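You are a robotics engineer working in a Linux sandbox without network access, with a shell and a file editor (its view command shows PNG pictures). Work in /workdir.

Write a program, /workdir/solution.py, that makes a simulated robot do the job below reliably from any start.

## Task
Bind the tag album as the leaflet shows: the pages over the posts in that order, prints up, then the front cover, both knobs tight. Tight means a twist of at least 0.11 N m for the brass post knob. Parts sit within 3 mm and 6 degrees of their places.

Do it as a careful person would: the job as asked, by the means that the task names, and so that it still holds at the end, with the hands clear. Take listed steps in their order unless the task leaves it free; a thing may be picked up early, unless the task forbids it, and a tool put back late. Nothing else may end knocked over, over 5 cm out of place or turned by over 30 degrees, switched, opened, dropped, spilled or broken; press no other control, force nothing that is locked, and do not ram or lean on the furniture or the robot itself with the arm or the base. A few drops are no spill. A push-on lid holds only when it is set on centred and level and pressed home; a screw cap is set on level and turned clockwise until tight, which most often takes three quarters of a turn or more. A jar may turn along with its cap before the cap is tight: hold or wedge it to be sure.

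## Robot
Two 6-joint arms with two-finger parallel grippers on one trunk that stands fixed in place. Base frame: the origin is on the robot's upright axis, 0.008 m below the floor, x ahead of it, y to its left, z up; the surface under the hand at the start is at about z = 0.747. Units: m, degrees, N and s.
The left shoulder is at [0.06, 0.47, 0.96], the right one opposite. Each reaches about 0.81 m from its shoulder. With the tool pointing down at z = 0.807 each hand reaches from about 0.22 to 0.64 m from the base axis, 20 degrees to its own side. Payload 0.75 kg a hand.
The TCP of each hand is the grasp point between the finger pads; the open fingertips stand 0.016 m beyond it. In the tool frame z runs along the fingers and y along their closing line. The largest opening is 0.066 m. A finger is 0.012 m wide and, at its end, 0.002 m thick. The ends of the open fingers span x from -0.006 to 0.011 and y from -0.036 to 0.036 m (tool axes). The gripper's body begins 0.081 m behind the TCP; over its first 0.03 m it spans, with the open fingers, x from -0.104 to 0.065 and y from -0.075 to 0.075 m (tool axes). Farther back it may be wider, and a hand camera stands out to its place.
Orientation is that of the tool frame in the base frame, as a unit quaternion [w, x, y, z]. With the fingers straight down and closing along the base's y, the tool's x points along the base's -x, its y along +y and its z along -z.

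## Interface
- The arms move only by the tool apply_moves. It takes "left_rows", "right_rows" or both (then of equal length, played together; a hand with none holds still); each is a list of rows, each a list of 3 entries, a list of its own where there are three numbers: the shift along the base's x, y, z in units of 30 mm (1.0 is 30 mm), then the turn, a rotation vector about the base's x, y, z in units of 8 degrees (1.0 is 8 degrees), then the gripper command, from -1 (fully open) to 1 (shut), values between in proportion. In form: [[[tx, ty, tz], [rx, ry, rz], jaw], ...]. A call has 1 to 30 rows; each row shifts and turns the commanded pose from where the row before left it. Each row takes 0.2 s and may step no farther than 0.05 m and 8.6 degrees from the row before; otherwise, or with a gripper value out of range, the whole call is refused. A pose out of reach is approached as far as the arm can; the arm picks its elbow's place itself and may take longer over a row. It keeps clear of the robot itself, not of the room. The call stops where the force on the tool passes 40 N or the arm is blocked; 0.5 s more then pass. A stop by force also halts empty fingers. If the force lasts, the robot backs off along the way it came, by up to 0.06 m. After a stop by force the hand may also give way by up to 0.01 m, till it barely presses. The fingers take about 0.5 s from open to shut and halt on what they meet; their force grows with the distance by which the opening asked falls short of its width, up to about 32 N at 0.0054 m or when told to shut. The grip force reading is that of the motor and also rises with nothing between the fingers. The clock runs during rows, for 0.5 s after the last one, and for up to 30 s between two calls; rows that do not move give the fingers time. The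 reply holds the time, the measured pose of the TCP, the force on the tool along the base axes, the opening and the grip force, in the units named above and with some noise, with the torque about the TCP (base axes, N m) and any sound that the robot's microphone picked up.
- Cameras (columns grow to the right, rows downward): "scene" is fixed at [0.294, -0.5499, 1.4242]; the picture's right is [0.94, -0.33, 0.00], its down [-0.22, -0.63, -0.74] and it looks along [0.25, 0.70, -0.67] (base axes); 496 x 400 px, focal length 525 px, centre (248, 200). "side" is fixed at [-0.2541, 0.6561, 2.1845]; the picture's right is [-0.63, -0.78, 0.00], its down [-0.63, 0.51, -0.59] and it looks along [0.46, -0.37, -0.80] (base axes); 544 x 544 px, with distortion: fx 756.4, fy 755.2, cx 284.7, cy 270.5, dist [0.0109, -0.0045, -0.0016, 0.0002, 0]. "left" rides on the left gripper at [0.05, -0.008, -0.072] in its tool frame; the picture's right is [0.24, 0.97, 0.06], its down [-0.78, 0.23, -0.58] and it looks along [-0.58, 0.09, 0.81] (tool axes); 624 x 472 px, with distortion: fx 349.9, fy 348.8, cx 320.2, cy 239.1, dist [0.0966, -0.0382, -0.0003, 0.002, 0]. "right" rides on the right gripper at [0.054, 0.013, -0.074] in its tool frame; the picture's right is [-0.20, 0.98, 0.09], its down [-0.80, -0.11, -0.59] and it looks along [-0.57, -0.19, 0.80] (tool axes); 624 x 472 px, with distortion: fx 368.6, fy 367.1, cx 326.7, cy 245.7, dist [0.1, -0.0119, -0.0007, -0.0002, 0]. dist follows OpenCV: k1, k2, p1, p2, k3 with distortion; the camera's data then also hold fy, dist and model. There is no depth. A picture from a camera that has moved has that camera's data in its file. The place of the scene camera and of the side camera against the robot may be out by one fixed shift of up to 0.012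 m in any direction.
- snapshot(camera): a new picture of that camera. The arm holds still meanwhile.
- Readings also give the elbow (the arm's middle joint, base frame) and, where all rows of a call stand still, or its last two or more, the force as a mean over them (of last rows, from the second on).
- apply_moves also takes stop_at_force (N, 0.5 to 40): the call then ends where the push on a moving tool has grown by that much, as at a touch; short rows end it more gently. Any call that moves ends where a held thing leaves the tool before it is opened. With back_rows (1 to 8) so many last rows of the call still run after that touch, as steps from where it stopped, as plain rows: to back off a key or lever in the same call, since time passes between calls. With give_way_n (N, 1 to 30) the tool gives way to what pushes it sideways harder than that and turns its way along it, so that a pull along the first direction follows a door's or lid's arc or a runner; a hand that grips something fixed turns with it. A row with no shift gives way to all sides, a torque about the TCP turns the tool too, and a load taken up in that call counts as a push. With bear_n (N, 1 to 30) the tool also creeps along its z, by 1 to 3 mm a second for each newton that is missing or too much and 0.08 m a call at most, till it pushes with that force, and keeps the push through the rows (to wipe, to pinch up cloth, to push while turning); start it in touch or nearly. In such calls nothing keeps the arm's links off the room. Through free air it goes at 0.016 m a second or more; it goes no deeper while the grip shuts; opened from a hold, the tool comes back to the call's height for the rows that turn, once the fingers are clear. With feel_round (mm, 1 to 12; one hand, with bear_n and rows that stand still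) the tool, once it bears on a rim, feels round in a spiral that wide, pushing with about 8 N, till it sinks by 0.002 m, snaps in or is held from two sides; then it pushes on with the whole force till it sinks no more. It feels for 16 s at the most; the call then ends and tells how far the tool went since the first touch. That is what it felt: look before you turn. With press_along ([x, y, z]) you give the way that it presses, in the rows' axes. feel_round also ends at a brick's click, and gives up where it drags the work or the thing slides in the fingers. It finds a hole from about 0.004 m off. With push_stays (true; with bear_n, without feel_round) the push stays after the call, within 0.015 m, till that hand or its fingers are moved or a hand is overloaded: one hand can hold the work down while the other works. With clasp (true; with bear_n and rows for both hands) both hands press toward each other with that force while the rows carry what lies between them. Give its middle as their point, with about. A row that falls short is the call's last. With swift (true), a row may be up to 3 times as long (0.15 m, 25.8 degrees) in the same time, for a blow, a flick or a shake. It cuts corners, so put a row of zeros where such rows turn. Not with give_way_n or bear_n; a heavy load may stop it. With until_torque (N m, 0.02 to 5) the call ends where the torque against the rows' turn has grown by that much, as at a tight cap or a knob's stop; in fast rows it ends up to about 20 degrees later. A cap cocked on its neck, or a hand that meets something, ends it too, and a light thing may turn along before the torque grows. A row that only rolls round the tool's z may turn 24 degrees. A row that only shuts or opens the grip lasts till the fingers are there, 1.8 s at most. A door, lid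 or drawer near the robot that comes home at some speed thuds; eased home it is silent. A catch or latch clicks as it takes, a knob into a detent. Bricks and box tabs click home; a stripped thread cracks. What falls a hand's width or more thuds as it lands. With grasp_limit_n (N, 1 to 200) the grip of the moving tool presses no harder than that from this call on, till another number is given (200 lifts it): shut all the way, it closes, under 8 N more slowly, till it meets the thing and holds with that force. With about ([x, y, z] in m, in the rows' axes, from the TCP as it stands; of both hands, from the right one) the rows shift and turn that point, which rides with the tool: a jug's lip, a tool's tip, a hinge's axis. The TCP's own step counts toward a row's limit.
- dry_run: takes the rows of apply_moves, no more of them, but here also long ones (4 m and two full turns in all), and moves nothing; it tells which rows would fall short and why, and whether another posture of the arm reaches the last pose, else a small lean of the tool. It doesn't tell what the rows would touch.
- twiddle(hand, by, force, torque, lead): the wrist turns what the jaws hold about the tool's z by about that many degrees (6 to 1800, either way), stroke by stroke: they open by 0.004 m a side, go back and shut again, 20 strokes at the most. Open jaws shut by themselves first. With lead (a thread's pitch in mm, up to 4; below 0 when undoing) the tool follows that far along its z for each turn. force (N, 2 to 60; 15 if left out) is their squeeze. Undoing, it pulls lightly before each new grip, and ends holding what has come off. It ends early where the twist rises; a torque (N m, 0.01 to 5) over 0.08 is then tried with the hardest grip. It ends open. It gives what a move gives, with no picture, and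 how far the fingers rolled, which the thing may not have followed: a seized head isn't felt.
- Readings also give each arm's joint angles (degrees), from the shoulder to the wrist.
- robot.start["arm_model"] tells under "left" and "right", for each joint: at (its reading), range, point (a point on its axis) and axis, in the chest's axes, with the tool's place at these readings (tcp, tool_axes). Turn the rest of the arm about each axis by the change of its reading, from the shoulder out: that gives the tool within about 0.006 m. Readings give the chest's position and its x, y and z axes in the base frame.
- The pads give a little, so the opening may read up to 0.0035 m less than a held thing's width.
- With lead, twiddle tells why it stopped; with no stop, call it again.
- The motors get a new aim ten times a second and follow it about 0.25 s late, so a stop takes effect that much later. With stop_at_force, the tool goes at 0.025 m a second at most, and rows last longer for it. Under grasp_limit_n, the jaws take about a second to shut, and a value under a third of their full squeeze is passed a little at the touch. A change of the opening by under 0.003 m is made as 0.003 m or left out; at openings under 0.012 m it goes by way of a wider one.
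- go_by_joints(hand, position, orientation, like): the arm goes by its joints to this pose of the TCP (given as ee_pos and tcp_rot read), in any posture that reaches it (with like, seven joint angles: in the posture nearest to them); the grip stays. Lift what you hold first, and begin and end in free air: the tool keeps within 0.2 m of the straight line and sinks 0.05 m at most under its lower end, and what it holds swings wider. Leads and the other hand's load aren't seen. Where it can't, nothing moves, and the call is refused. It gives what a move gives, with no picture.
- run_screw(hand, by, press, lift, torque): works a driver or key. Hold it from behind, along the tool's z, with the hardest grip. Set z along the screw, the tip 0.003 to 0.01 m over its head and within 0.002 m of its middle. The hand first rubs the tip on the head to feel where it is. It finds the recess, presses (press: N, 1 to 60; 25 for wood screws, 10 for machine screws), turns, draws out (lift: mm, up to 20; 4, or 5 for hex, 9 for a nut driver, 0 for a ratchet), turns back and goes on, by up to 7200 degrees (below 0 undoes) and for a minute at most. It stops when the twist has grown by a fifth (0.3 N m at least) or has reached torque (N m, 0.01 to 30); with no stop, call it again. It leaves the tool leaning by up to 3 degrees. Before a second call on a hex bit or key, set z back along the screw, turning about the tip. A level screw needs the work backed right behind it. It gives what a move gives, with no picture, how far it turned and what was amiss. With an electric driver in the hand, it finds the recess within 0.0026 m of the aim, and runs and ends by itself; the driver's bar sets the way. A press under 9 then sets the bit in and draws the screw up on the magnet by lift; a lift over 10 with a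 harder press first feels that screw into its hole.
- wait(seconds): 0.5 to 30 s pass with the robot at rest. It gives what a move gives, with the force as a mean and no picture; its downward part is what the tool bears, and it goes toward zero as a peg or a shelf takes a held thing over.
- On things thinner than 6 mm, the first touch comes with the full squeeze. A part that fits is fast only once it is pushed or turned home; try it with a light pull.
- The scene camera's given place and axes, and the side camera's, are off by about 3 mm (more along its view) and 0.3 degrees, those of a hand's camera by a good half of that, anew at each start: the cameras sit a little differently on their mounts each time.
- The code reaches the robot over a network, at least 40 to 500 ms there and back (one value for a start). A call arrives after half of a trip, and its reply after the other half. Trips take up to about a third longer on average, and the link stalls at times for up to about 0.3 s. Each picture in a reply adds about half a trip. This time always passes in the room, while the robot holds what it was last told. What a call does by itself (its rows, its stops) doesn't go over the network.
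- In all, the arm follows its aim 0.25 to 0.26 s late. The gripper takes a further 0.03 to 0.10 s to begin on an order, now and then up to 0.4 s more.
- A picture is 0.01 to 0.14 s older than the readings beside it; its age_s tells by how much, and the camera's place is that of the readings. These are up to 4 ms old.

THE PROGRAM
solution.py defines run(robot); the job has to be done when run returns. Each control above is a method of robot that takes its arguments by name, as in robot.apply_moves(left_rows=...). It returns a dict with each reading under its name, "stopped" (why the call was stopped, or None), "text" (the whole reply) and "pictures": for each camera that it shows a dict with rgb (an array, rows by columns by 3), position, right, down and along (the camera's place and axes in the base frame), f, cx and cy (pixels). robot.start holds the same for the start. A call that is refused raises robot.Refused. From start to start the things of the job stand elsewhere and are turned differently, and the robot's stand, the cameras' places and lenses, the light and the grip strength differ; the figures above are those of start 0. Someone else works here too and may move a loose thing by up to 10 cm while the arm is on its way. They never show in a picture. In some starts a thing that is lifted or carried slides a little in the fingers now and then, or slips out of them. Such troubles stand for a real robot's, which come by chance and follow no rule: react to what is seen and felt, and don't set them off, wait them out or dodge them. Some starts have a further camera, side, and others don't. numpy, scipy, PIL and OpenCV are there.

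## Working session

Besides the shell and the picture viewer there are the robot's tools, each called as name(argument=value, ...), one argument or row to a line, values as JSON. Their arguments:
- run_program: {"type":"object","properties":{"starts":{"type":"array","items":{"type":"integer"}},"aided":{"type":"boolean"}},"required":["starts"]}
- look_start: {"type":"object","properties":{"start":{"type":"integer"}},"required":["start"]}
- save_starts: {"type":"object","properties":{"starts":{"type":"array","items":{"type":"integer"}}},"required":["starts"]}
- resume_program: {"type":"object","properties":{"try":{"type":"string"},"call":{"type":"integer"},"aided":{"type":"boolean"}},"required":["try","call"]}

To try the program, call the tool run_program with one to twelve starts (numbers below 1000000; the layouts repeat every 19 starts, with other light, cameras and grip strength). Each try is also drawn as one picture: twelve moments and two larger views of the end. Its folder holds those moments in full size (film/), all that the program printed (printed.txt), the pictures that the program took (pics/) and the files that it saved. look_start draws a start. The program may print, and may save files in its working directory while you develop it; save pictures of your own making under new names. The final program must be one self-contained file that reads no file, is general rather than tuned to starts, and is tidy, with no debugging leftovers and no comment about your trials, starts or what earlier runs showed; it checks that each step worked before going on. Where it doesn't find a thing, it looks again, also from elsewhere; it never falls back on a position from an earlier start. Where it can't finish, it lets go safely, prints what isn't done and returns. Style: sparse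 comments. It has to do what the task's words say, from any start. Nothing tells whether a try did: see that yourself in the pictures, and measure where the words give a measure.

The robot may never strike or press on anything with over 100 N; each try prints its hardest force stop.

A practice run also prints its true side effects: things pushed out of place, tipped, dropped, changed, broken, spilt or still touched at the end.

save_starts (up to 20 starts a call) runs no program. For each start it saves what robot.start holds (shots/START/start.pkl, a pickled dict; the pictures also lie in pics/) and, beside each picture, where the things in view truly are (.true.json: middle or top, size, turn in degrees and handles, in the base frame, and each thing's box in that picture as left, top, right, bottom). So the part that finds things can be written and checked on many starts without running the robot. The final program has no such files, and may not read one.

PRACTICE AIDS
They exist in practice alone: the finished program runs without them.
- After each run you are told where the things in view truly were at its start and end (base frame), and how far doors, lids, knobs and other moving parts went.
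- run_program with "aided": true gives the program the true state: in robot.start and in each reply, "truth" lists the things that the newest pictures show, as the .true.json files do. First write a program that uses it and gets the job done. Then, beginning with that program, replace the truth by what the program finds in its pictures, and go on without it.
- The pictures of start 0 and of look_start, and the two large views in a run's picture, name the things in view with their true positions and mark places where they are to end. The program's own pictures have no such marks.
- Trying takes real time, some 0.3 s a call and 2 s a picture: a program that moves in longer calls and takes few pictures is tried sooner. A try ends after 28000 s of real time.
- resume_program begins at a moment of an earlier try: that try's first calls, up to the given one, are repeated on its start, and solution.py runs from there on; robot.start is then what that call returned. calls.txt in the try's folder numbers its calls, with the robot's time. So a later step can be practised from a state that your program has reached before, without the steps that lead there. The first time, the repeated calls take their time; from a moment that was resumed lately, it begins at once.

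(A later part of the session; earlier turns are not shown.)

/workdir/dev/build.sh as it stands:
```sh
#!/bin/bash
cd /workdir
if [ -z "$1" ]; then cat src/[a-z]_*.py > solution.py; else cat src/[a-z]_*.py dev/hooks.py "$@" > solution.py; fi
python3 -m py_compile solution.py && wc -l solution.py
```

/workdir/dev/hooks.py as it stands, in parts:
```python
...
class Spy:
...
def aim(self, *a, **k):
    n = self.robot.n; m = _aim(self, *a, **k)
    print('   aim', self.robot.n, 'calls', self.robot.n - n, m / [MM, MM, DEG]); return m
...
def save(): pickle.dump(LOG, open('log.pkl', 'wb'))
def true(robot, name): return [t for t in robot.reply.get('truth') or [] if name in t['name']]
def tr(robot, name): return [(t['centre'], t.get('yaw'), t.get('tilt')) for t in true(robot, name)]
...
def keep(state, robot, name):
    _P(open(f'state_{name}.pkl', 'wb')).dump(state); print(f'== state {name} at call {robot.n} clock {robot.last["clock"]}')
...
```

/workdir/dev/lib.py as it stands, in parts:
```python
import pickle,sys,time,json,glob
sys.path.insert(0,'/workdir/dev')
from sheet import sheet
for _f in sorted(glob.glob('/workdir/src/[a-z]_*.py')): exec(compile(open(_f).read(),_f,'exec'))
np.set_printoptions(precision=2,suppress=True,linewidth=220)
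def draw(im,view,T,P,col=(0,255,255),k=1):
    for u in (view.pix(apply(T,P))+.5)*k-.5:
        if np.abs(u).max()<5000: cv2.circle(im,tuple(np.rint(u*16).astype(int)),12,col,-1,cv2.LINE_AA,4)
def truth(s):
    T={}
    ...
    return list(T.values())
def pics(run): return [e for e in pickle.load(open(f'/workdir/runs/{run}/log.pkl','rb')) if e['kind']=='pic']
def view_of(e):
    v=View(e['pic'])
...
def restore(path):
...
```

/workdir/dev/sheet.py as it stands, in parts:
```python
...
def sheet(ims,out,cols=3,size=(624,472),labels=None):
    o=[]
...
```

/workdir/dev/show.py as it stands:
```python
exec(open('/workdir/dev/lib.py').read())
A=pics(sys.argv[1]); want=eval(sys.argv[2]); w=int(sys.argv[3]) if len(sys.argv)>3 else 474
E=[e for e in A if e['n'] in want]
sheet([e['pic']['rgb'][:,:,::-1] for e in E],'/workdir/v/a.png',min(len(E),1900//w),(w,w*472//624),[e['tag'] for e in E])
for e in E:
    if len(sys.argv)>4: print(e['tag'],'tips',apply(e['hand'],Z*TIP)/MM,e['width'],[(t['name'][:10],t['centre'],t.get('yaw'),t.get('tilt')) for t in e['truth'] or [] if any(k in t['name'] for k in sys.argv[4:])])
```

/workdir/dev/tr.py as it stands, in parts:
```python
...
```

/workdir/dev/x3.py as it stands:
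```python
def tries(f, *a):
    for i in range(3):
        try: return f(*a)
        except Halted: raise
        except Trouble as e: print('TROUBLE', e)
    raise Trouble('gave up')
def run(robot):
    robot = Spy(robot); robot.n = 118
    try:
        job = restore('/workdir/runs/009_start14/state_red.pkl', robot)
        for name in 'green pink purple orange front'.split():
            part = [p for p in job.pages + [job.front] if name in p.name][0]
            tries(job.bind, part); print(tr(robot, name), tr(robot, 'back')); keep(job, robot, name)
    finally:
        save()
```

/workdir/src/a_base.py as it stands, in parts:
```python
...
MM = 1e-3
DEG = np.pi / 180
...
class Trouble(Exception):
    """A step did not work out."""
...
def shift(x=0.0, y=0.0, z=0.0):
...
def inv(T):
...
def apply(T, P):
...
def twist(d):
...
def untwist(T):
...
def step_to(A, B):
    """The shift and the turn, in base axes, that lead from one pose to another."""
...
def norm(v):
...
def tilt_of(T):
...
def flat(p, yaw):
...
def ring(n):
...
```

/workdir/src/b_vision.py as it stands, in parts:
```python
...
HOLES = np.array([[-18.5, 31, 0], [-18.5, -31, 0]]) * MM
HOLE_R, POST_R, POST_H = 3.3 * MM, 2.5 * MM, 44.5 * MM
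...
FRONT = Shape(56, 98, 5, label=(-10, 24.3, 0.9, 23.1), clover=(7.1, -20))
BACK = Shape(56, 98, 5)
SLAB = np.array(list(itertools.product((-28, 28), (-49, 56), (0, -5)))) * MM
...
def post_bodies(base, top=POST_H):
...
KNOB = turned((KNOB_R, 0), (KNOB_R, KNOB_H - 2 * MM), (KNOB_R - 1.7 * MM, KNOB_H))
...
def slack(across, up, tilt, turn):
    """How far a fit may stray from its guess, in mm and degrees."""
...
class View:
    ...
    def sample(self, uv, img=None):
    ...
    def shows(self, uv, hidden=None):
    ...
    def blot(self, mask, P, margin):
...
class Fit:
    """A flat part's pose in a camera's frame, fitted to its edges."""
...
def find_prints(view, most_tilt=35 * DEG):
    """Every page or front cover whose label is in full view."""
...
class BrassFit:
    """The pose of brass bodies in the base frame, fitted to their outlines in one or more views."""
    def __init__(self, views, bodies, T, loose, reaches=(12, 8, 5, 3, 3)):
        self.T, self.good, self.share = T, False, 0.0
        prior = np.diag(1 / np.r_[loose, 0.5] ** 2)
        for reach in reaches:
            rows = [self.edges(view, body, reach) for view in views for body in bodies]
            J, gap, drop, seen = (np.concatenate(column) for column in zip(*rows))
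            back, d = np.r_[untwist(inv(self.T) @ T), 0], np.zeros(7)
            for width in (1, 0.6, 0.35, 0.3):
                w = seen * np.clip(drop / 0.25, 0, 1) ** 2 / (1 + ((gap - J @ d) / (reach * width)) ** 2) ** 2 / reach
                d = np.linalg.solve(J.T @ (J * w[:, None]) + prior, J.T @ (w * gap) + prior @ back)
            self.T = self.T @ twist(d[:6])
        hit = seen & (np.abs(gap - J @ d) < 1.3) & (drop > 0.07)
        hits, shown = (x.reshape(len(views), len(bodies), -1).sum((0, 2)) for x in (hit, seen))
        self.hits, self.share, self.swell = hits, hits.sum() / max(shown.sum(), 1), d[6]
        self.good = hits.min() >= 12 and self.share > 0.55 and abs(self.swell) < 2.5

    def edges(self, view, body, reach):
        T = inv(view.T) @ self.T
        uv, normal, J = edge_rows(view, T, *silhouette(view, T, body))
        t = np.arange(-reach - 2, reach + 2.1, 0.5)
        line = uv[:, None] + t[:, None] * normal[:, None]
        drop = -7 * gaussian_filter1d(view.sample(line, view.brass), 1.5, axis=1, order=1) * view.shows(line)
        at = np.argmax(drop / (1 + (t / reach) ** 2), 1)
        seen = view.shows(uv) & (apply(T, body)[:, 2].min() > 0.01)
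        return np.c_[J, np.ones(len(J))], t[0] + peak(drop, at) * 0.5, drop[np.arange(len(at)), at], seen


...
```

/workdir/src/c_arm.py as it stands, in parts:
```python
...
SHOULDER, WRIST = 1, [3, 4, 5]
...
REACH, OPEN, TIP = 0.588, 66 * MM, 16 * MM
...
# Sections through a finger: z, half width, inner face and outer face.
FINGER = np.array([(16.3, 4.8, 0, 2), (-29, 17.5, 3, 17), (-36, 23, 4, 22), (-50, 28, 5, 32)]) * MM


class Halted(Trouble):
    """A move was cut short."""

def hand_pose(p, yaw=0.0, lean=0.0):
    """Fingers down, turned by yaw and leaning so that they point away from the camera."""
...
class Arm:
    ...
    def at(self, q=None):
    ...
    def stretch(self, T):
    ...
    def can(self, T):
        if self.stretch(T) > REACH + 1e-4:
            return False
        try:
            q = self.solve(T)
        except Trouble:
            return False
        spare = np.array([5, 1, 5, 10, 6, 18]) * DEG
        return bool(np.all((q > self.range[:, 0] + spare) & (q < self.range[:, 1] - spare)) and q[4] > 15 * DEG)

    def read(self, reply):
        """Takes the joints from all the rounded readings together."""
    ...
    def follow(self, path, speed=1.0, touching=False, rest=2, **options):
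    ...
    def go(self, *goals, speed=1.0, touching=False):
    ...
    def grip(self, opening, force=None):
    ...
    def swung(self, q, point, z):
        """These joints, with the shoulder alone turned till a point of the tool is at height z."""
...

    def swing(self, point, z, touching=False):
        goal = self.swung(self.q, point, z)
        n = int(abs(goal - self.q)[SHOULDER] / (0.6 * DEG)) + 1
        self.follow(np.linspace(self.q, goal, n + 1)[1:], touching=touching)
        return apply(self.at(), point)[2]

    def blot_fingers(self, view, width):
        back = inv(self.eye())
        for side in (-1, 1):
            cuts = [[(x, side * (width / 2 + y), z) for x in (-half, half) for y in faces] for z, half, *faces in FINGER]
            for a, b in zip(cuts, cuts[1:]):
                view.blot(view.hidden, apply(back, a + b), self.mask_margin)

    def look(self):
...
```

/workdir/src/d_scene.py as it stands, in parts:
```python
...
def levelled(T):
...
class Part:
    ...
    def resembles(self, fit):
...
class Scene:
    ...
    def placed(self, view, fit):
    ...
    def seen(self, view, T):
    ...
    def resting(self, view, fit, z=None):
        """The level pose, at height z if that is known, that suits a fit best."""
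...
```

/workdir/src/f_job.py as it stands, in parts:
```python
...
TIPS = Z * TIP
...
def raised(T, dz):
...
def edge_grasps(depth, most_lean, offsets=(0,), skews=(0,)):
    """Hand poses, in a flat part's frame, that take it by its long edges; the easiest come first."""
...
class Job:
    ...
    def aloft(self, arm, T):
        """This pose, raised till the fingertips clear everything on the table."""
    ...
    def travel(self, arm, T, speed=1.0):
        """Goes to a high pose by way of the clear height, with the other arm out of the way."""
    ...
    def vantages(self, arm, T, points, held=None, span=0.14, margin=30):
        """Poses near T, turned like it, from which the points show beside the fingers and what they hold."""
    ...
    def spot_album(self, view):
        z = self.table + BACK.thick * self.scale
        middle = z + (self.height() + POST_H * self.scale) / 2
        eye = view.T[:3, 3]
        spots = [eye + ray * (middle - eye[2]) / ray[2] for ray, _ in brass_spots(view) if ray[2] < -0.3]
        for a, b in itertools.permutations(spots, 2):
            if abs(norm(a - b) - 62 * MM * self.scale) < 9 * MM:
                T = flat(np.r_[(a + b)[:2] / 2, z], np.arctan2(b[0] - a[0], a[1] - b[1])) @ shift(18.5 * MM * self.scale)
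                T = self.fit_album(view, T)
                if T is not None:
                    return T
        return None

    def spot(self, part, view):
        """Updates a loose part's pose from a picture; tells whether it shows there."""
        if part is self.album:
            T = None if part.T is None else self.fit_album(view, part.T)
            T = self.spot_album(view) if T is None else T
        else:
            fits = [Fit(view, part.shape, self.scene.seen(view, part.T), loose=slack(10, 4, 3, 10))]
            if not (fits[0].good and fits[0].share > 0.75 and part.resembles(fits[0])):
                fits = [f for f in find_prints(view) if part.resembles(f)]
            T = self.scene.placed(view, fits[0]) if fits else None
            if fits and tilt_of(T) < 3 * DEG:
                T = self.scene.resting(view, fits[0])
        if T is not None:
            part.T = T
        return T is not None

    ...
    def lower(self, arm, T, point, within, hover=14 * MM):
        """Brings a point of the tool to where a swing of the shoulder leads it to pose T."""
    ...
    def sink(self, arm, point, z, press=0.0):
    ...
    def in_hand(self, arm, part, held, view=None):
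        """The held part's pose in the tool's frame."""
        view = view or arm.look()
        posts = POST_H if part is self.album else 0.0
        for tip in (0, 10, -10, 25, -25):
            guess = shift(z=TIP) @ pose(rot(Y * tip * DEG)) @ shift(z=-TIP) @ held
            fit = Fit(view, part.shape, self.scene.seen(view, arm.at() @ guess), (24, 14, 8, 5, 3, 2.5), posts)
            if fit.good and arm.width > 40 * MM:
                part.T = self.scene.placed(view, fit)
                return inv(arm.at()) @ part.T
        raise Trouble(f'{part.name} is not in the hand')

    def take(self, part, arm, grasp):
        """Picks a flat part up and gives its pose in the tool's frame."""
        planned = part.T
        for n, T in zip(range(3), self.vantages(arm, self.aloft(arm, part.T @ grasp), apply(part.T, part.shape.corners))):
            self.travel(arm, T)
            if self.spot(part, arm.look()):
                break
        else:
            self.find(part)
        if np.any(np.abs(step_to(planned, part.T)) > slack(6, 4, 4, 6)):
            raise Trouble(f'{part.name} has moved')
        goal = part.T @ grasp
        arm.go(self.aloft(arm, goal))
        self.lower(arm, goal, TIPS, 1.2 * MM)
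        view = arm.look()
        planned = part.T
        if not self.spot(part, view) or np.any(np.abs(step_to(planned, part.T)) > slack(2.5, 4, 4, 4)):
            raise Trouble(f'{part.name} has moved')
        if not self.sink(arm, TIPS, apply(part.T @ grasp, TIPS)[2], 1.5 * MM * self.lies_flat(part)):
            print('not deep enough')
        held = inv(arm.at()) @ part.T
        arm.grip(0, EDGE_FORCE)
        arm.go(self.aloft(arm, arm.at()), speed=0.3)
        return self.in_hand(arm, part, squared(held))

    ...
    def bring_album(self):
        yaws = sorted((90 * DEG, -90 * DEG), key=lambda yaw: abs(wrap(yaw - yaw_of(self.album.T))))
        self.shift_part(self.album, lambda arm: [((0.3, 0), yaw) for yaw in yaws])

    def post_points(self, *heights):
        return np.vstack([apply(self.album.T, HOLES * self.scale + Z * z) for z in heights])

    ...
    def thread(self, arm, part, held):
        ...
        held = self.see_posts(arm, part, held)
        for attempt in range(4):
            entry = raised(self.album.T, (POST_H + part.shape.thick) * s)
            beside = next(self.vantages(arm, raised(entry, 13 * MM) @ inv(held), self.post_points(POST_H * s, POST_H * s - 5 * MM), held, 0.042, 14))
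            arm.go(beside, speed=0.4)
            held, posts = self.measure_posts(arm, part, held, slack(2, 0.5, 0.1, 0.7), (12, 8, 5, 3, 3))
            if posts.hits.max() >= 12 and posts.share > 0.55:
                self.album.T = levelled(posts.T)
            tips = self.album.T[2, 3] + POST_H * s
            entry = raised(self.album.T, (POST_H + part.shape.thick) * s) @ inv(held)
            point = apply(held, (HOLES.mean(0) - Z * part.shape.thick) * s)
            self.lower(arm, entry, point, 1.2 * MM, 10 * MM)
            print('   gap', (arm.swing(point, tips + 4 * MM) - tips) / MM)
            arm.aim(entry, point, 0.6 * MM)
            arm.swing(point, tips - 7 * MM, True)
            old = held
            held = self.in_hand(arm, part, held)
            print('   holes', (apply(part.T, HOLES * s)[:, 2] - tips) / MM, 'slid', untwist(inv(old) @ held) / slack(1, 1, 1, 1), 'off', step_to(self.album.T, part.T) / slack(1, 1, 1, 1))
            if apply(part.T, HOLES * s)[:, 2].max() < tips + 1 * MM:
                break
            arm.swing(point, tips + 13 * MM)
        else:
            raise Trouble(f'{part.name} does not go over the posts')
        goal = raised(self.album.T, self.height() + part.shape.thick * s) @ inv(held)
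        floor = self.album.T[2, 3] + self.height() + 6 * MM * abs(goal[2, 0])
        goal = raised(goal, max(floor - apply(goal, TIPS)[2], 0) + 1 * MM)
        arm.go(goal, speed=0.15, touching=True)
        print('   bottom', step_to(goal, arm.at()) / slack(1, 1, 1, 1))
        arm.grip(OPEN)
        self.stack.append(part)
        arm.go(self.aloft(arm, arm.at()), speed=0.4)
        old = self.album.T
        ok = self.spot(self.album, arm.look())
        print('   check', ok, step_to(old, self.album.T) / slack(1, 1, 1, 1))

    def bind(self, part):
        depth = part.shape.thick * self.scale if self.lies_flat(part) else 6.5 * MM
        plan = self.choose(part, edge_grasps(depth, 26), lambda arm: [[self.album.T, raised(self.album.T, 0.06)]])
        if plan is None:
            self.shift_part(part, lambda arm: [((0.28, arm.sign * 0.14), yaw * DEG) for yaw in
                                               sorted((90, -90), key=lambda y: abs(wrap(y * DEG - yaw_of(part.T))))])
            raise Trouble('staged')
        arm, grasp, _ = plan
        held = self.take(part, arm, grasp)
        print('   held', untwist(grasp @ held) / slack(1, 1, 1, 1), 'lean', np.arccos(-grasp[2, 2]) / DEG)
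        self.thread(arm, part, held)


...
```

```bash
cd /workdir && python3 - <<'E'
p='src/c_arm.py'; s=open(p).read()
s=s.replace('''(-50, 28, 5, 32)]) * MM
''','''(-50, 28, 5, 32)]) * MM
# Corners of the hand with a page in it, and the front and top of the robot's own base plate with a margin.
HAND = np.array([*itertools.product((-58, 58), (-36, 36), (16,)), *itertools.product((-104, 65), (-75, 75), (-81, -111))]) * MM
PLATE_X, PLATE_Z = 0.178, 0.865
''')
s=s.replace('''        if self.stretch(T) > REACH + 1e-4:
            return False
''','''        x, _, z = apply(T, HAND).T
        if self.stretch(T) > REACH + 1e-4 or np.any((x < PLATE_X) & (z < PLATE_Z)):
            return False
''')
open(p,'w').write(s)
p='src/f_job.py'; s=open(p).read()
a=s.index("    def post_points("); b=s.index("            tips = self.album.T[2, 3] + POST_H * s")
s=s[:a]+'''    def post_points(self, *heights, which=(0, 1)):
        return np.vstack([apply(self.album.T, HOLES[list(which)] * self.scale + Z * z) for z in heights])

    def see_posts(self, arm, part, held):
        """Measures the posts from close by, past the edge of the part in the hand."""
        top, views, unseen = POST_H * self.scale, [], (0, 1)
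        for margin in (14, 20, 30):
            over = raised(self.album.T, top + 17 * MM) @ inv(held)
            points = self.post_points(top, top - 5 * MM, which=unseen)
            T = next(self.vantages(arm, over, points, held, margin * 3 * MM, margin), over)
            if norm(arm.at()[:2, 3] - T[:2, 3]) > 0.07:
                self.travel(arm, self.aloft(arm, T), 0.7)
            arm.go(T, speed=0.4)
            view = arm.look()
            held = self.in_hand(arm, part, held, view)
            view.blot(view.hidden, apply(inv(view.T) @ part.T, SLAB * self.scale), 1)
            views.append(view)
            posts = BrassFit(views, self.posts(), self.album.T, slack(3, 0.6, 0.1, 1.5), (14, 8, 5, 3, 3))
            print('   posts', posts.good, posts.hits, round(posts.share, 2), step_to(self.album.T, posts.T) / slack(1, 1, 1, 1), round(posts.swell, 2))
            unseen = np.flatnonzero(posts.hits < 12) if posts.share > 0.55 else (0, 1)
            if not len(unseen):
                break
        if len(unseen) == 2:
            raise Trouble('the posts are not where they were')
        self.album.T = levelled(posts.T)
        return held

    def thread(self, arm, part, held):
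        """Slides a held part over the posts and down to the stack."""
        s = self.scale
        for attempt in range(4):
            held = self.see_posts(arm, part, held)
'''+s[b:]
s=s.replace("tips - 7 * MM","tips - 6.5 * MM").replace("0) + 1 * MM)\n        arm.go(goal, speed=0.15","0) + 3 * MM)\n        arm.go(goal, speed=0.15").replace("[((0.3, 0), yaw)","[((0.31, 0), yaw)")
open(p,'w').write(s)
E
sed -i "s#009_start14/state_red#011_start14/state_pink#; s/robot.n = 118/robot.n = 166/; s/'green pink purple/'purple/" dev/x3.py; dev/build.sh dev/x3.py
```

```text
1232 solution.py
```

resume_program(
  try="011_start14",
  call=166,
  aided=true,
)

```text
start 14: the program crashed; ended at 411 s after 91 calls; force stops 0; side effects: tj front is still touched; picture: runs/012_start14/film.png
truly, at the start (base frame, m): album back cover middle [0.48, 0.092, 0.762], turned 95.0 degrees; blue album page middle [0.596, 0.339, 0.757], turned 102.0 degrees; yellow album page middle [0.611, 0.239, 0.757], turned 99.0 degrees; red album page middle [0.607, -0.16, 0.755], turned -69.0 degrees; green album page middle [0.461, 0.318, 0.757], turned -71.0 degrees; pink album page middle [0.456, -0.185, 0.755], turned -74.0 degrees; purple album page middle [0.443, -0.085, 0.755], turned 78.0 degrees; orange album page middle [0.475, 0.214, 0.757], turned 114.0 degrees; album front cover middle [0.588, -0.059, 0.756], turned 101.0 degrees; brass post knob middle [0.585, -0.26, 0.752], turned -171.0 degrees; brass post knob middle [0.505, -0.273, 0.752], turned 73.0 degrees; page board middle [0.531, 0.275, 0.746], turned -80.0 degrees; cover board middle [0.527, -0.153, 0.745], turned -81.0 degrees
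truly, at the end (base frame, m): album back cover middle [0.302, 0.008, 0.762], turned 91.0 degrees; blue album page middle [0.298, 0.008, 0.744], turned 91.0 degrees; yellow album page middle [0.299, 0.007, 0.749], turned 91.0 degrees; red album page middle [0.298, 0.009, 0.753], turned 91.0 degrees; green album page middle [0.299, 0.007, 0.757], turned 91.0 degrees; pink album page middle [0.298, 0.009, 0.762], turned 91.0 degrees; purple album page middle [0.298, 0.009, 0.766], turned 91.0 degrees; orange album page middle [0.297, 0.007, 0.771], turned 91.0 degrees; album front cover middle [0.371, -0.333, 0.889], turned 91.0 degrees; brass post knob middle [0.585, -0.26, 0.752], turned -171.0 degrees; brass post knob middle [0.505, -0.273, 0.752], turned 73.0 degrees; cover board middle [0.527, -0.153, 0.745], turned -81.0 degrees; page board middle [0.531, 0.275, 0.746], turned -80.0 degrees; yellow t-shirt middle [0.331, -0.615, 0.765], its own corners (two of the hem, then the upper outer ends) [[0.394, -0.633, 0.739], [0.366, -0.546, 0.739], [0.336, -0.519, 0.738], [0.374, -0.697, 0.738]], the middle of its top edge [0.231, -0.593, 0.739], 20% lying open; leaflet middle [0.796, 0.081, 0.87], turned -92.0 degrees
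ld [-0.1   0.85 -0.78  0.42 -0.4  -0.13] lean 0.0
   posts True [21 20] 0.73 [-0.46  0.56 -0.18  0.   -0.   -0.16] -0.65
   aim 181 calls 0 [-0.53  0.81  0.08]
   gap 4.310283851036156
   aim 183 calls 1 [-0.49  0.19  0.12]
   holes [-2.14 -2.13] slid [-0.02 -0.07 -0.15 -0.2   0.4   0.04] off [-0.38 -1.89 41.74 -0.6  -0.01 -0.08]
   bottom [-0.66 -0.38 -0.48  0.15  0.13 -0.09]
   check True [-0.75 -0.27  2.51  0.    0.   -0.21]
[([0.298, 0.008, 0.766], 91.0, 0)] [([0.303, 0.007, 0.762], 91.0, 0)]
== state purple at call 189 clock 311.1
   aim 193 calls 0 [ 0.12  1.18 -0.14]
   held [ 0.16 -0.98  2.91  0.09  0.16 -0.15] lean 0.0
   posts False [27  0] 0.56 [-0.33 -1.67  0.08  0.01  0.    0.19] 0.22
   posts False [23 29] 0.54 [-0.25 -1.35  0.05  0.   -0.    0.17] -0.32
   posts True [53 67] 0.62 [-0.07 -1.7  -0.09  0.    0.01  0.31] -0.86
   aim 207 calls 1 [-0.68  0.18 -0.29]
   gap 6.295442173379517
   aim 210 calls 2 [-0.21 -0.34 -0.24]
   holes [-3.42 -3.07] slid [ 0.1  -0.33 -0.65 -0.56 -0.32  0.13] off [-0.46  1.48 40.95  0.38 -0.33  0.32]
   bottom [-0.45  0.06 -0.54 -0.01 -0.16 -0.15]
   check True [ 0.22  0.99 -0.81  0.    0.    0.22]
[([0.297, 0.007, 0.771], 91.0, 0)] [([0.302, 0.008, 0.762], 91.0, 0)]
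== state orange at call 216 clock 351.1
   aim 221 calls 0 [-0.08  0.28 -0.04]
   held [ 0.   -1.28  2.4  -0.35  0.4   0.33] lean 25.999999999999996
   posts False [14  0] 1.0 [-1.35  1.92 -0.09 -0.   -0.   -0.38] -0.07
   posts True [14 17] 0.6 [-1.11  1.61 -0.15  0.   -0.   -0.79] -0.5
   aim 232 calls 0 [-0.17 -0.39 -0.18]
   gap 4.240688340265919
   aim 233 calls 0 [ 0.42  0.14 -0.01]
   holes [3.   2.09] slid [-0.06 -3.12 -0.68  0.59  0.89 -0.43] off [ 2.61 -1.01 46.33 -0.9   0.85 -0.5 ]
   posts False [16  0] 0.62 [-0.44 -0.34 -0.01 -0.    0.   -0.01] -0.05
   posts False [15 17] 0.46 [-0.38 -0.15 -0.16  0.    0.    0.43] -0.49
TROUBLE the front cover is not in the hand
TROUBLE the front cover has moved
TROUBLE the front cover is out of reach
Traceback (most recent call last):
  File "solution.py", line 1230, in run
    tries(job.bind, part); print(tr(robot, name), tr(robot, 'back')); keep(job, robot, name)
    ~~~~~^^^^^^^^^^^^^^^^
  File "solution.py", line 1223, in tries
    raise Trouble('gave up')
<run_path>.Trouble: gave up
```

```bash
cd /workdir && python3 dev/show.py 012_start14 "list(range(199,206))+list(range(216,244))" 474; python3 dev/tr.py 012_start14 right 220 243
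```

```text
220 apply 359.4 tips [584.31 -62.46 812.38] z [24.8   4.56] q [ 43.99  58.89  42.79 -19.93  54.7   34.67] F [-9.0, -9.2, 1.0] Tz 0.05 0.0658 0.0
221 apply 361.4 tips [587.44 -58.89 769.94] z [25.47  5.42] q [ 43.97  62.82  43.58 -20.9   49.    36.23] F [1.5, 0.7, 2.0] Tz -0.04 0.0658 0.0
223 apply 363.4 tips [583.33 -62.6  752.81] z [24.52  4.65] q [ 43.95  64.05  44.12 -20.89  48.61  36.39] F [-5.7, -5.8, 1.5] Tz 0.04 0.0658 0.0
224 apply 364.9 tips [582.78 -62.95 750.91] z [24.52  4.62] q [ 43.96  64.06  44.47 -21.    48.29  36.52] F [-2.8, -3.0, 2.2] Tz 0.04 0.0547 15.6
225 apply 367.7 tips [581.74 -63.24 809.45] z [24.28  4.58] q [ 43.96  58.68  43.59 -19.5   54.51  34.31] F [-0.9, -0.5, -3.4] Tz 0.03 0.0547 16.0
227 apply 372.4 tips [317.94  25.83 811.39] z [25.03  0.47] q [ 73.48  43.84  72.31 -32.8   56.09  81.8 ] F [-1.6, -6.1, 1.6] Tz 0.04 0.0547 16.5
228 apply 373.9 tips [319.56  26.13 798.38] z [24.77  0.73] q [ 73.18  45.08  72.59 -32.89  54.4   82.82] F [0.2, 2.5, 2.2] Tz -0.06 0.0547 16.2
230 apply 375.8 tips [332.04  46.2  796.87] z [24.73  0.25] q [ 72.66  50.29  62.68 -31.52  58.81  79.7 ] F [-2.4, -9.3, 1.0] Tz 0.04 0.0547 16.3
232 apply 378.1 tips [297.44  13.   794.19] z [24.94  1.09] q [ 75.12  41.8   79.99 -34.59  51.3   87.9 ] F [2.7, 7.9, -1.9] Tz -0.1 0.0547 15.8
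233 apply 379.5 tips [296.43  10.92 789.1 ] z [24.7   0.66] q [ 75.12  42.21  80.22 -34.48  51.17  88.07] F [-1.0, -3.0, 1.0] Tz 0.07 0.0547 15.5
234 apply 381.2 tips [295.75   8.62 782.27] z [24.51  0.04] q [ 75.11  42.91  80.31 -34.5   51.11  88.16] F [-1.2, -4.0, 4.3] Tz 0.1 0.0547 15.7
236 apply 383.2 tips [296.76  13.84 799.55] z [24.92  1.62] q [ 75.15  41.02  80.3  -34.4   51.18  88.1 ] F [1.4, 4.3, -3.1] Tz 0.01 0.0547 16.0
237 apply 384.8 tips [310.83  14.88 802.95] z [25.05  1.11] q [ 73.77  41.9   77.9  -33.98  52.41  85.41] F [-1.9, -7.6, 1.5] Tz 0.03 0.0547 15.8
239 apply 387.0 tips [331.43  47.59 797.98] z [25.19  1.07] q [ 72.83  49.74  63.7  -32.13  57.59  80.88] F [-3.2, -9.7, 1.0] Tz 0.09 0.0547 15.8
241 apply 389.5 tips [293.    68.18 823.34] z [25.45  1.11] q [ 77.4   49.49  59.11 -31.6   63.79  82.42] F [0.6, -1.3, -2.0] Tz 0.11 0.0547 15.9
243 apply 393.2 tips [ 360.59 -332.72  887.2 ] z [0.56 0.13] q [ 26.44   2.41 119.    -4.08  56.01  21.28] F [5.3, 3.7, -1.7] Tz 0.06 0.0547 16.2
```

View /workdir/v/a.png

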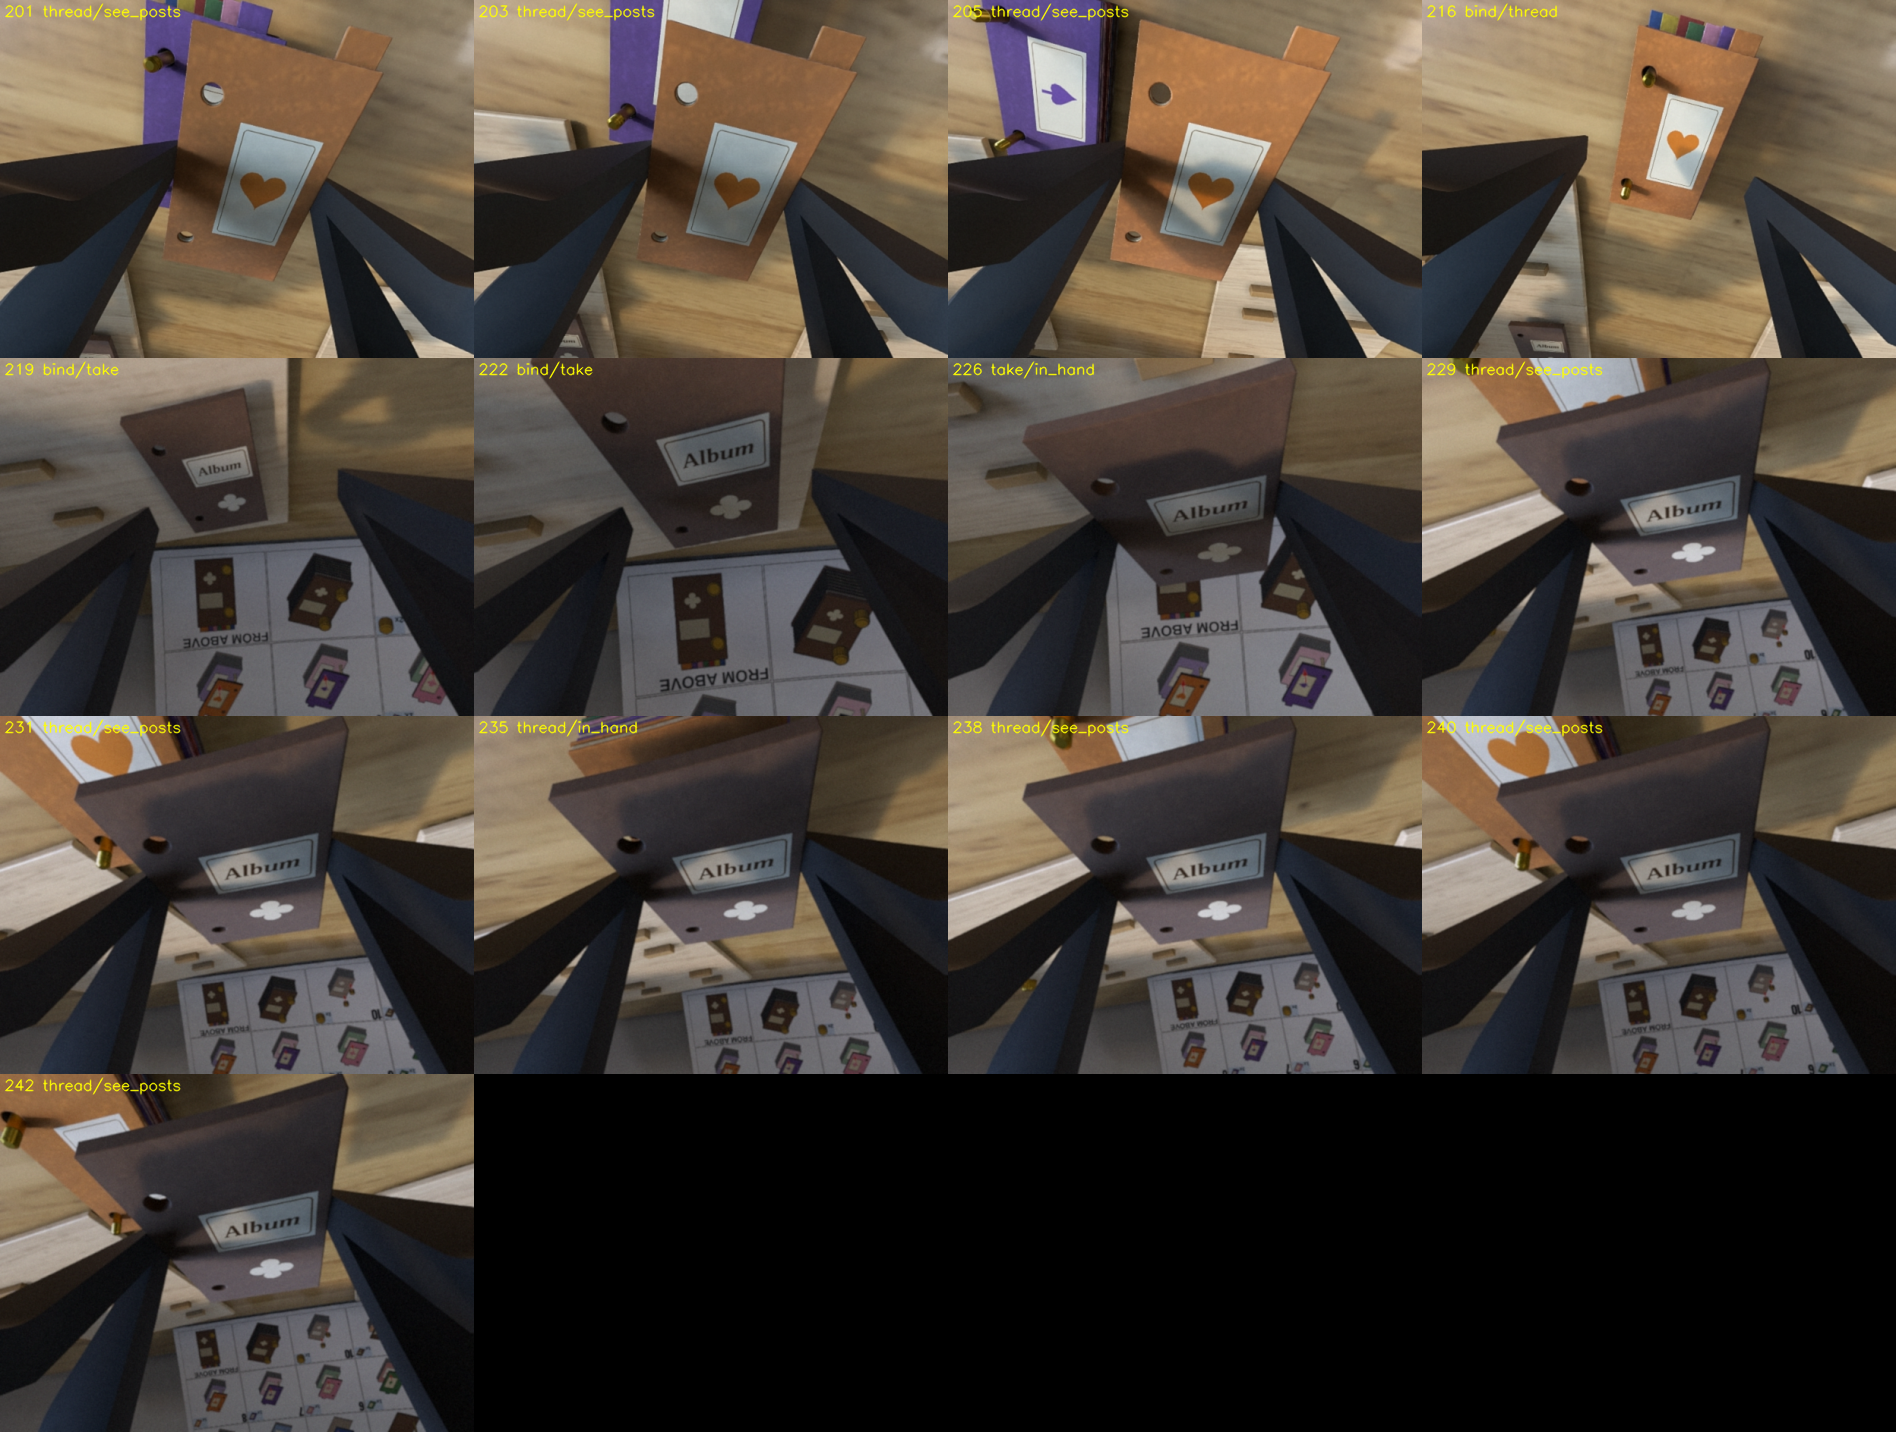

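```bash
cd /workdir && cat > dev/t22.py <<'E'
exec(open('/workdir/dev/lib.py').read())
job=restore('runs/012_start14/state_orange.pkl'); arm=job.arms[1]
E=[e for e in pics('012_start14') if e['n'] in (226,229,231,235,238,240,242)]
v=view_of(E[1]); f=[f for f in find_prints(v) if f.shape is FRONT][0]; T0=f.T
ims=[]; rng=np.random.default_rng(0)
for e in E:
    v=view_of(e); out=[]
    for k in range(5):
        f=Fit(v,FRONT,T0@twist(rng.normal(size=6)*slack(1.5,1.5,1.5,1)*(k>0)),(24,14,8,5,3,2.5))
        out.append(np.r_[untwist(inv(T0)@f.T)/slack(1,1,1,1),f.share,f.good])
        if k==0: im=v.rgb[:,:,::-1].copy(); im[v.hidden>0]//=2; draw(im,v,f.T,FRONT.P); ims.append(im)
    print(e['n'],np.mean(out,0),np.std(out,0)[:6])
sheet(ims[:6],'v/a.png',3,(624,472),['']*6)
E
python3 dev/t22.py
```

```text
226 [-0.    0.02 -0.01  0.03  0.18 -0.14  0.93  1.  ] [0. 0. 0. 0. 0. 0.]
229 [-0.01 -0.58 -0.09  0.19  0.16 -0.06  0.8   0.8 ] [0.02 1.16 0.18 0.38 0.31 0.12]
231 [ 0.04 -0.6  -0.11  0.16  0.3  -0.08  0.85  0.8 ] [0.02 1.24 0.27 0.3  0.26 0.07]
235 [-0.03 -2.51 -0.54  0.45  0.84 -0.38  0.65  1.  ] [0.   1.23 0.26 0.3  0.45 0.2 ]
238 [ 0.01 -0.    0.02 -0.13 -0.04 -0.02  0.87  1.  ] [0. 0. 0. 0. 0. 0.]
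240 [ 0.03 -0.58 -0.1   0.01  0.32 -0.09  0.85  1.  ] [0.01 1.23 0.28 0.29 0.37 0.14]
242 [ 0.42 -1.05  0.23 -0.92  2.52 -0.43  0.72  0.6 ] [0.76 1.27 0.77 1.79 4.53 0.81]
```

View /workdir/v/a.png

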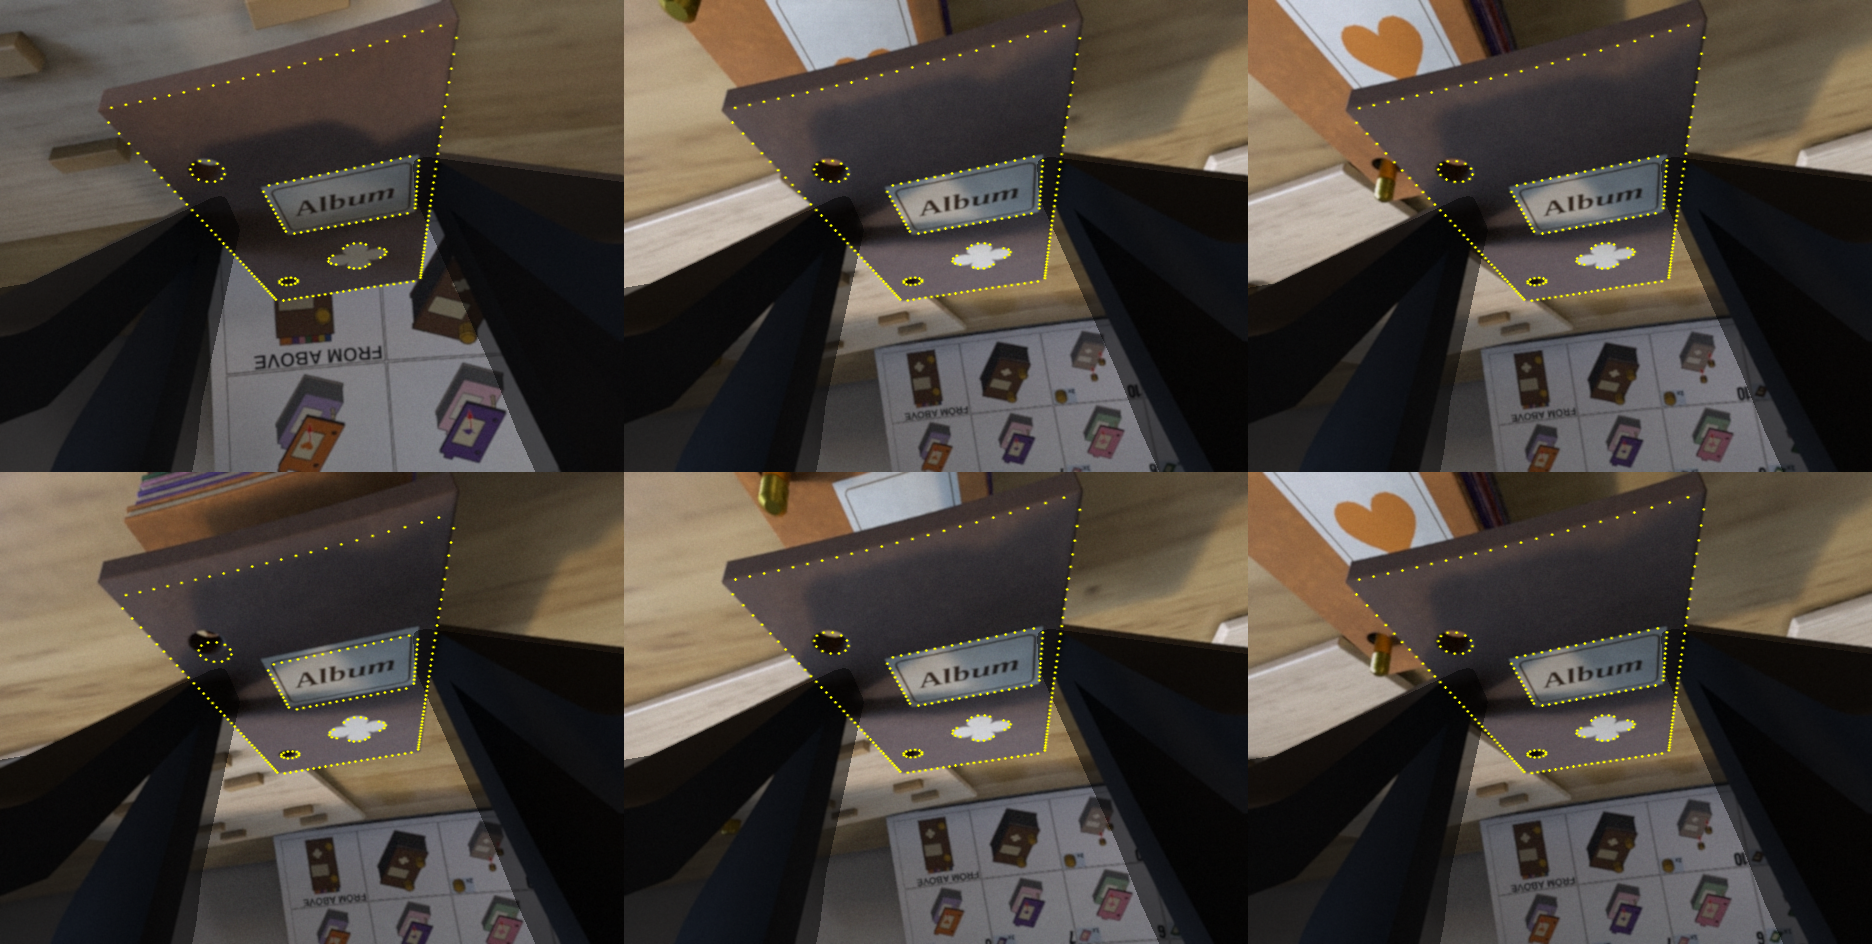

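```bash
cd /workdir && python3 - <<'E'
p='src/c_arm.py'; s=open(p).read()
a=s.index("    def swing("); b=s.index("    def blot_fingers")
s=s[:a]+'''    def swing(self, point, z, touching=False, stir=0.0):
        """Swings the shoulder till the point is at height z, stirs it round there and tells how far it got."""
        goal = self.swung(self.q, point, z)
        path = list(np.linspace(self.q, goal, int(abs(goal - self.q)[SHOULDER] / (0.6 * DEG)) + 2)[1:])
        if stir:
            path += [goal + np.r_[0, 0, 0, d] * stir / 0.2 for d in ring(8)] + [goal]
        self.follow(path, touching=touching)
        return apply(self.at(), point)[2]

'''+s[b:]
open(p,'w').write(s)
p='src/b_vision.py'; s=open(p).read()
s=s.replace('''        drop = -7 * gaussian_filter1d(view.sample(line, view.brass), 1.5, axis=1, order=1) * view.shows(line)
''','''        brass = view.sample(line, view.brass)
        drop = -7 * gaussian_filter1d(brass, 1.5, axis=1, order=1) * view.shows(line)
        drop *= np.clip(np.roll(brass, 4, 1) * 5 - 1.6, 0.2, 1)
''').replace("self.share > 0.55 and abs","self.share > 0.4 and abs")
open(p,'w').write(s)
p='src/f_job.py'; s=open(p).read()
s=s.replace("posts.share > 0.55","posts.share > 0.4").replace("edge_grasps(depth, 26)","edge_grasps(depth, 12)")
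s=s.replace('''    def spot(self, part, view):''','''    def track(self, view, part, T):
        """The best fit of a printed part, near this pose or anywhere else in the picture."""
        guess = self.scene.seen(view, T)
        fits = [Fit(view, part.shape, guess, reaches) for reaches in ((6, 4, 3, 2.5), (24, 14, 8, 5, 3, 2.5))]
        if not any(f.good and f.share > 0.85 and part.resembles(f) for f in fits):
            fits += find_prints(view, 70 * DEG)
        return max((f for f in fits if f.good and part.resembles(f)), key=lambda f: f.share, default=None)

    def spot(self, part, view):''')
a=s.index("            fits = [Fit(view, part.shape, self.scene.seen(view, part.T), loose"); b=s.index("        if T is not None:\n            part.T = T")
s=s[:a]+'''            fit = self.track(view, part, part.T)
            T = fit and self.scene.placed(view, fit)
            if fit and tilt_of(T) < 3 * DEG:
                T = self.scene.resting(view, fit)
'''+s[b:]
a=s.index("        posts = POST_H if part is self.album else 0.0"); b=s.index("    def take(")
s=s[:a]+'''        if part is self.album:
            fit = Fit(view, BACK, self.scene.seen(view, arm.at() @ held), posts=POST_H)
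        else:
            fit = self.track(view, part, arm.at() @ held)
        if not (fit and fit.good and arm.width > 40 * MM):
            raise Trouble(f'{part.name} is not in the hand')
        part.T = self.scene.placed(view, fit)
        return inv(arm.at()) @ part.T

'''+s[b:]
s=s.replace('''            arm.swing(point, tips - 6.5 * MM, True)
''','''            if arm.swing(point, tips - 6.5 * MM, True) > tips - 4.5 * MM:
                print('   stir from', (apply(arm.at(), point)[2] - tips) / MM)
                arm.swing(point, tips - 7.5 * MM, True, 1.5 * MM)
''').replace("if apply(part.T, HOLES * s)[:, 2].max() < tips + 1 * MM:","if apply(part.T, (HOLES - Z * part.shape.thick) * s)[:, 2].max() < tips - 3 * MM:")
open(p,'w').write(s)
E
sed -i "s#011_start14/state_pink#012_start14/state_orange#; s/robot.n = 166/robot.n = 216/; s/'purple orange front/'front/" dev/x3.py; dev/build.sh dev/x3.py
```

```text
1245 solution.py
```

resume_program(
  try="012_start14",
  call=216,
  aided=true,
)

```text
start 14: the program ran to its end; ended at 414 s after 38 calls; force stops 0; side effects: none; picture: runs/013_start14/film.png
truly, at the start (base frame, m): album back cover middle [0.48, 0.092, 0.762], turned 95.0 degrees; blue album page middle [0.596, 0.339, 0.757], turned 102.0 degrees; yellow album page middle [0.611, 0.239, 0.757], turned 99.0 degrees; red album page middle [0.607, -0.16, 0.755], turned -69.0 degrees; green album page middle [0.461, 0.318, 0.757], turned -71.0 degrees; pink album page middle [0.456, -0.185, 0.755], turned -74.0 degrees; purple album page middle [0.443, -0.085, 0.755], turned 78.0 degrees; orange album page middle [0.475, 0.214, 0.757], turned 114.0 degrees; album front cover middle [0.588, -0.059, 0.756],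 turned 101.0 degrees; brass post knob middle [0.585, -0.26, 0.752], turned -171.0 degrees; brass post knob middle [0.505, -0.273, 0.752], turned 73.0 degrees; page board middle [0.531, 0.275, 0.746], turned -80.0 degrees; cover board middle [0.527, -0.153, 0.745], turned -81.0 degrees
truly, at the end (base frame, m): album back cover middle [0.302, 0.009, 0.762], turned 91.0 degrees; blue album page middle [0.298, 0.009, 0.744], turned 91.0 degrees; yellow album page middle [0.298, 0.008, 0.749], turned 90.0 degrees; red album page middle [0.297, 0.01, 0.753], turned 91.0 degrees; green album page middle [0.299, 0.008, 0.757], turned 90.0 degrees; pink album page middle [0.298, 0.01, 0.762], turned 91.0 degrees; purple album page middle [0.297, 0.01, 0.766], turned 90.0 degrees; orange album page middle [0.297, 0.008, 0.771], turned 90.0 degrees; album front cover middle [0.301, 0.01, 0.775], turned 90.0 degrees; brass post knob middle [0.585, -0.26, 0.752], turned -171.0 degrees; brass post knob middle [0.505, -0.273, 0.752], turned 73.0 degrees; page board middle [0.531, 0.275, 0.746], turned -80.0 degrees; cover board middle [0.527, -0.153, 0.745], turned -81.0 degrees
   aim 221 calls 0 [-0.18  0.02  0.  ]
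TROUBLE staged
   aim 237 calls 0 [0.89 0.02 0.29]
   held [-0.09  2.86  1.25  0.31 -0.16  0.13] lean 0.0
   posts True [35 24] 0.67 [-0.27  1.64 -0.23 -0.   -0.   -0.25] -0.96
   aim 247 calls 1 [0.7  0.92 0.15]
   gap 4.328856014303217
   aim 248 calls 0 [0.26 0.27 0.12]
   holes [-2.45 -3.02] slid [-0.09 -0.08 -0.19 -0.27  0.13  0.07] off [-0.34 -1.58 41.07 -0.84  0.53 -0.11]
   bottom [-0.79  0.74 -0.23  0.03 -0.09 -0.09]
   check True [-0.15  0.99 -0.45  0.    0.    0.08]
[([0.301, 0.01, 0.775], 90.0, 0)] [([0.302, 0.009, 0.762], 91.0, 0)]
== state front at call 254 clock 413.8
```

```bash
cd /workdir && cat > dev/x4.py <<'E'
def tk(robot): return [(t['centre'], t.get('yaw'), t.get('tilt'), t.get('foot_top_z')) for t in true(robot, 'knob')]
def run(robot):
    robot = Spy(robot); robot.n = 254
    try:
        job = restore('/workdir/runs/013_start14/state_front.pkl', robot); arm = job.arms[1]; s = job.scale
        K = shift(0.505, -0.273, job.table + 7.5 * MM)
        grasp = hand_pose([0, 0, 3.5 * MM]) @ shift(z=-TIP)
        views = []
        for yaw in (100, 0):
            job.travel(arm, job.aloft(arm, K @ flat((0, 0, 0), yaw * DEG) @ grasp)); views.append(arm.look())
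            f = BrassFit(views, [KNOB * s], K, slack(10, 6, .1, .1), (24, 12, 8, 5, 3, 3)); print(f.good, f.hits, f.share, f.swell, f.T[:3, 3] / MM, tk(robot))
        K = levelled(f.T)
        arm.opening = 36 * MM
        job.lower(arm, K @ grasp, TIPS, 0.8 * MM, 18 * MM); views.append(arm.look())
        f = BrassFit(views, [KNOB * s], K, slack(10, 6, .1, .1)); print(f.good, f.hits, f.share, f.swell, f.T[:3, 3] / MM)
        f = BrassFit(views[-1:], [KNOB * s], f.T, slack(10, .2, .1, .1)); print(f.good, f.hits, f.share, f.swell, f.T[:3, 3] / MM)
        K = levelled(f.T)
        print(job.sink(arm, TIPS, apply(K @ grasp, TIPS)[2]), apply(arm.at(), TIPS) / MM)
        arm.aim(K @ grasp, TIPS, 0.7 * MM); arm.look()
        print('before', (inv(arm.at()) @ K)[:3, 3] / MM)
        arm.grip(0, 16); held = inv(arm.at()) @ K; print('held', held[:3, 3] / MM, held[:3, 2] / DEG, arm.width); held[1, 3] = 0
        arm.go(job.aloft(arm, arm.at()), speed=.3)
        v = arm.look(); f = BrassFit([v], [KNOB * s], arm.at() @ held, slack(3, .5, .5, .1)); print(f.good, f.hits, f.share, f.swell, (inv(arm.at()) @ f.T)[:3, 3] / MM, tk(robot))
        held = inv(arm.at()) @ f.T
        post = apply(job.album.T, (HOLES[0] + Z * POST_H) * s)
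        for dx in (0.03, 0.012):
            job.travel(arm, shift(*post) @ shift(dx, 0, 0.018) @ inv(held), .7)
            v = arm.look(); v.blot(v.hidden, apply(inv(v.T) @ arm.at() @ held, KNOB * s), 2)
            f = BrassFit([v], [b * s for b in post_bodies(35.5 * MM)], job.album.T, slack(3, .6, .1, 1.5)); print('posts', f.hits, f.share, step_to(job.album.T, f.T) / slack(1, 1, 1, 1))
        job.album.T = levelled(f.T); post = apply(job.album.T, (HOLES[0] + Z * POST_H) * s)
        entry = shift(*post) @ inv(held); point = held[:3, 3]
        job.lower(arm, entry, point, 1.2 * MM, 10 * MM); arm.swing(point, post[2] + 4 * MM); arm.aim(entry, point, .6 * MM); arm.look()
        for dz in (4, 8):
            print('z', (arm.swing(point, post[2] - dz * MM, True) - post[2]) / MM, robot.last['right_wrist_force']); arm.look(); print(tk(robot), tr(robot, 'back'))
        job.held = held; job.post = post
        keep(job, robot, 'set')
        r = robot.twiddle(hand='right', by=360, force=12, lead=1.0); print(r['text']); arm.read(r); arm.look(); print(tk(robot), tr(robot, 'back'), (apply(arm.at(), point) - post) / MM)
    finally:
        save()
E
dev/build.sh dev/x4.py
```

```text
1269 solution.py
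```

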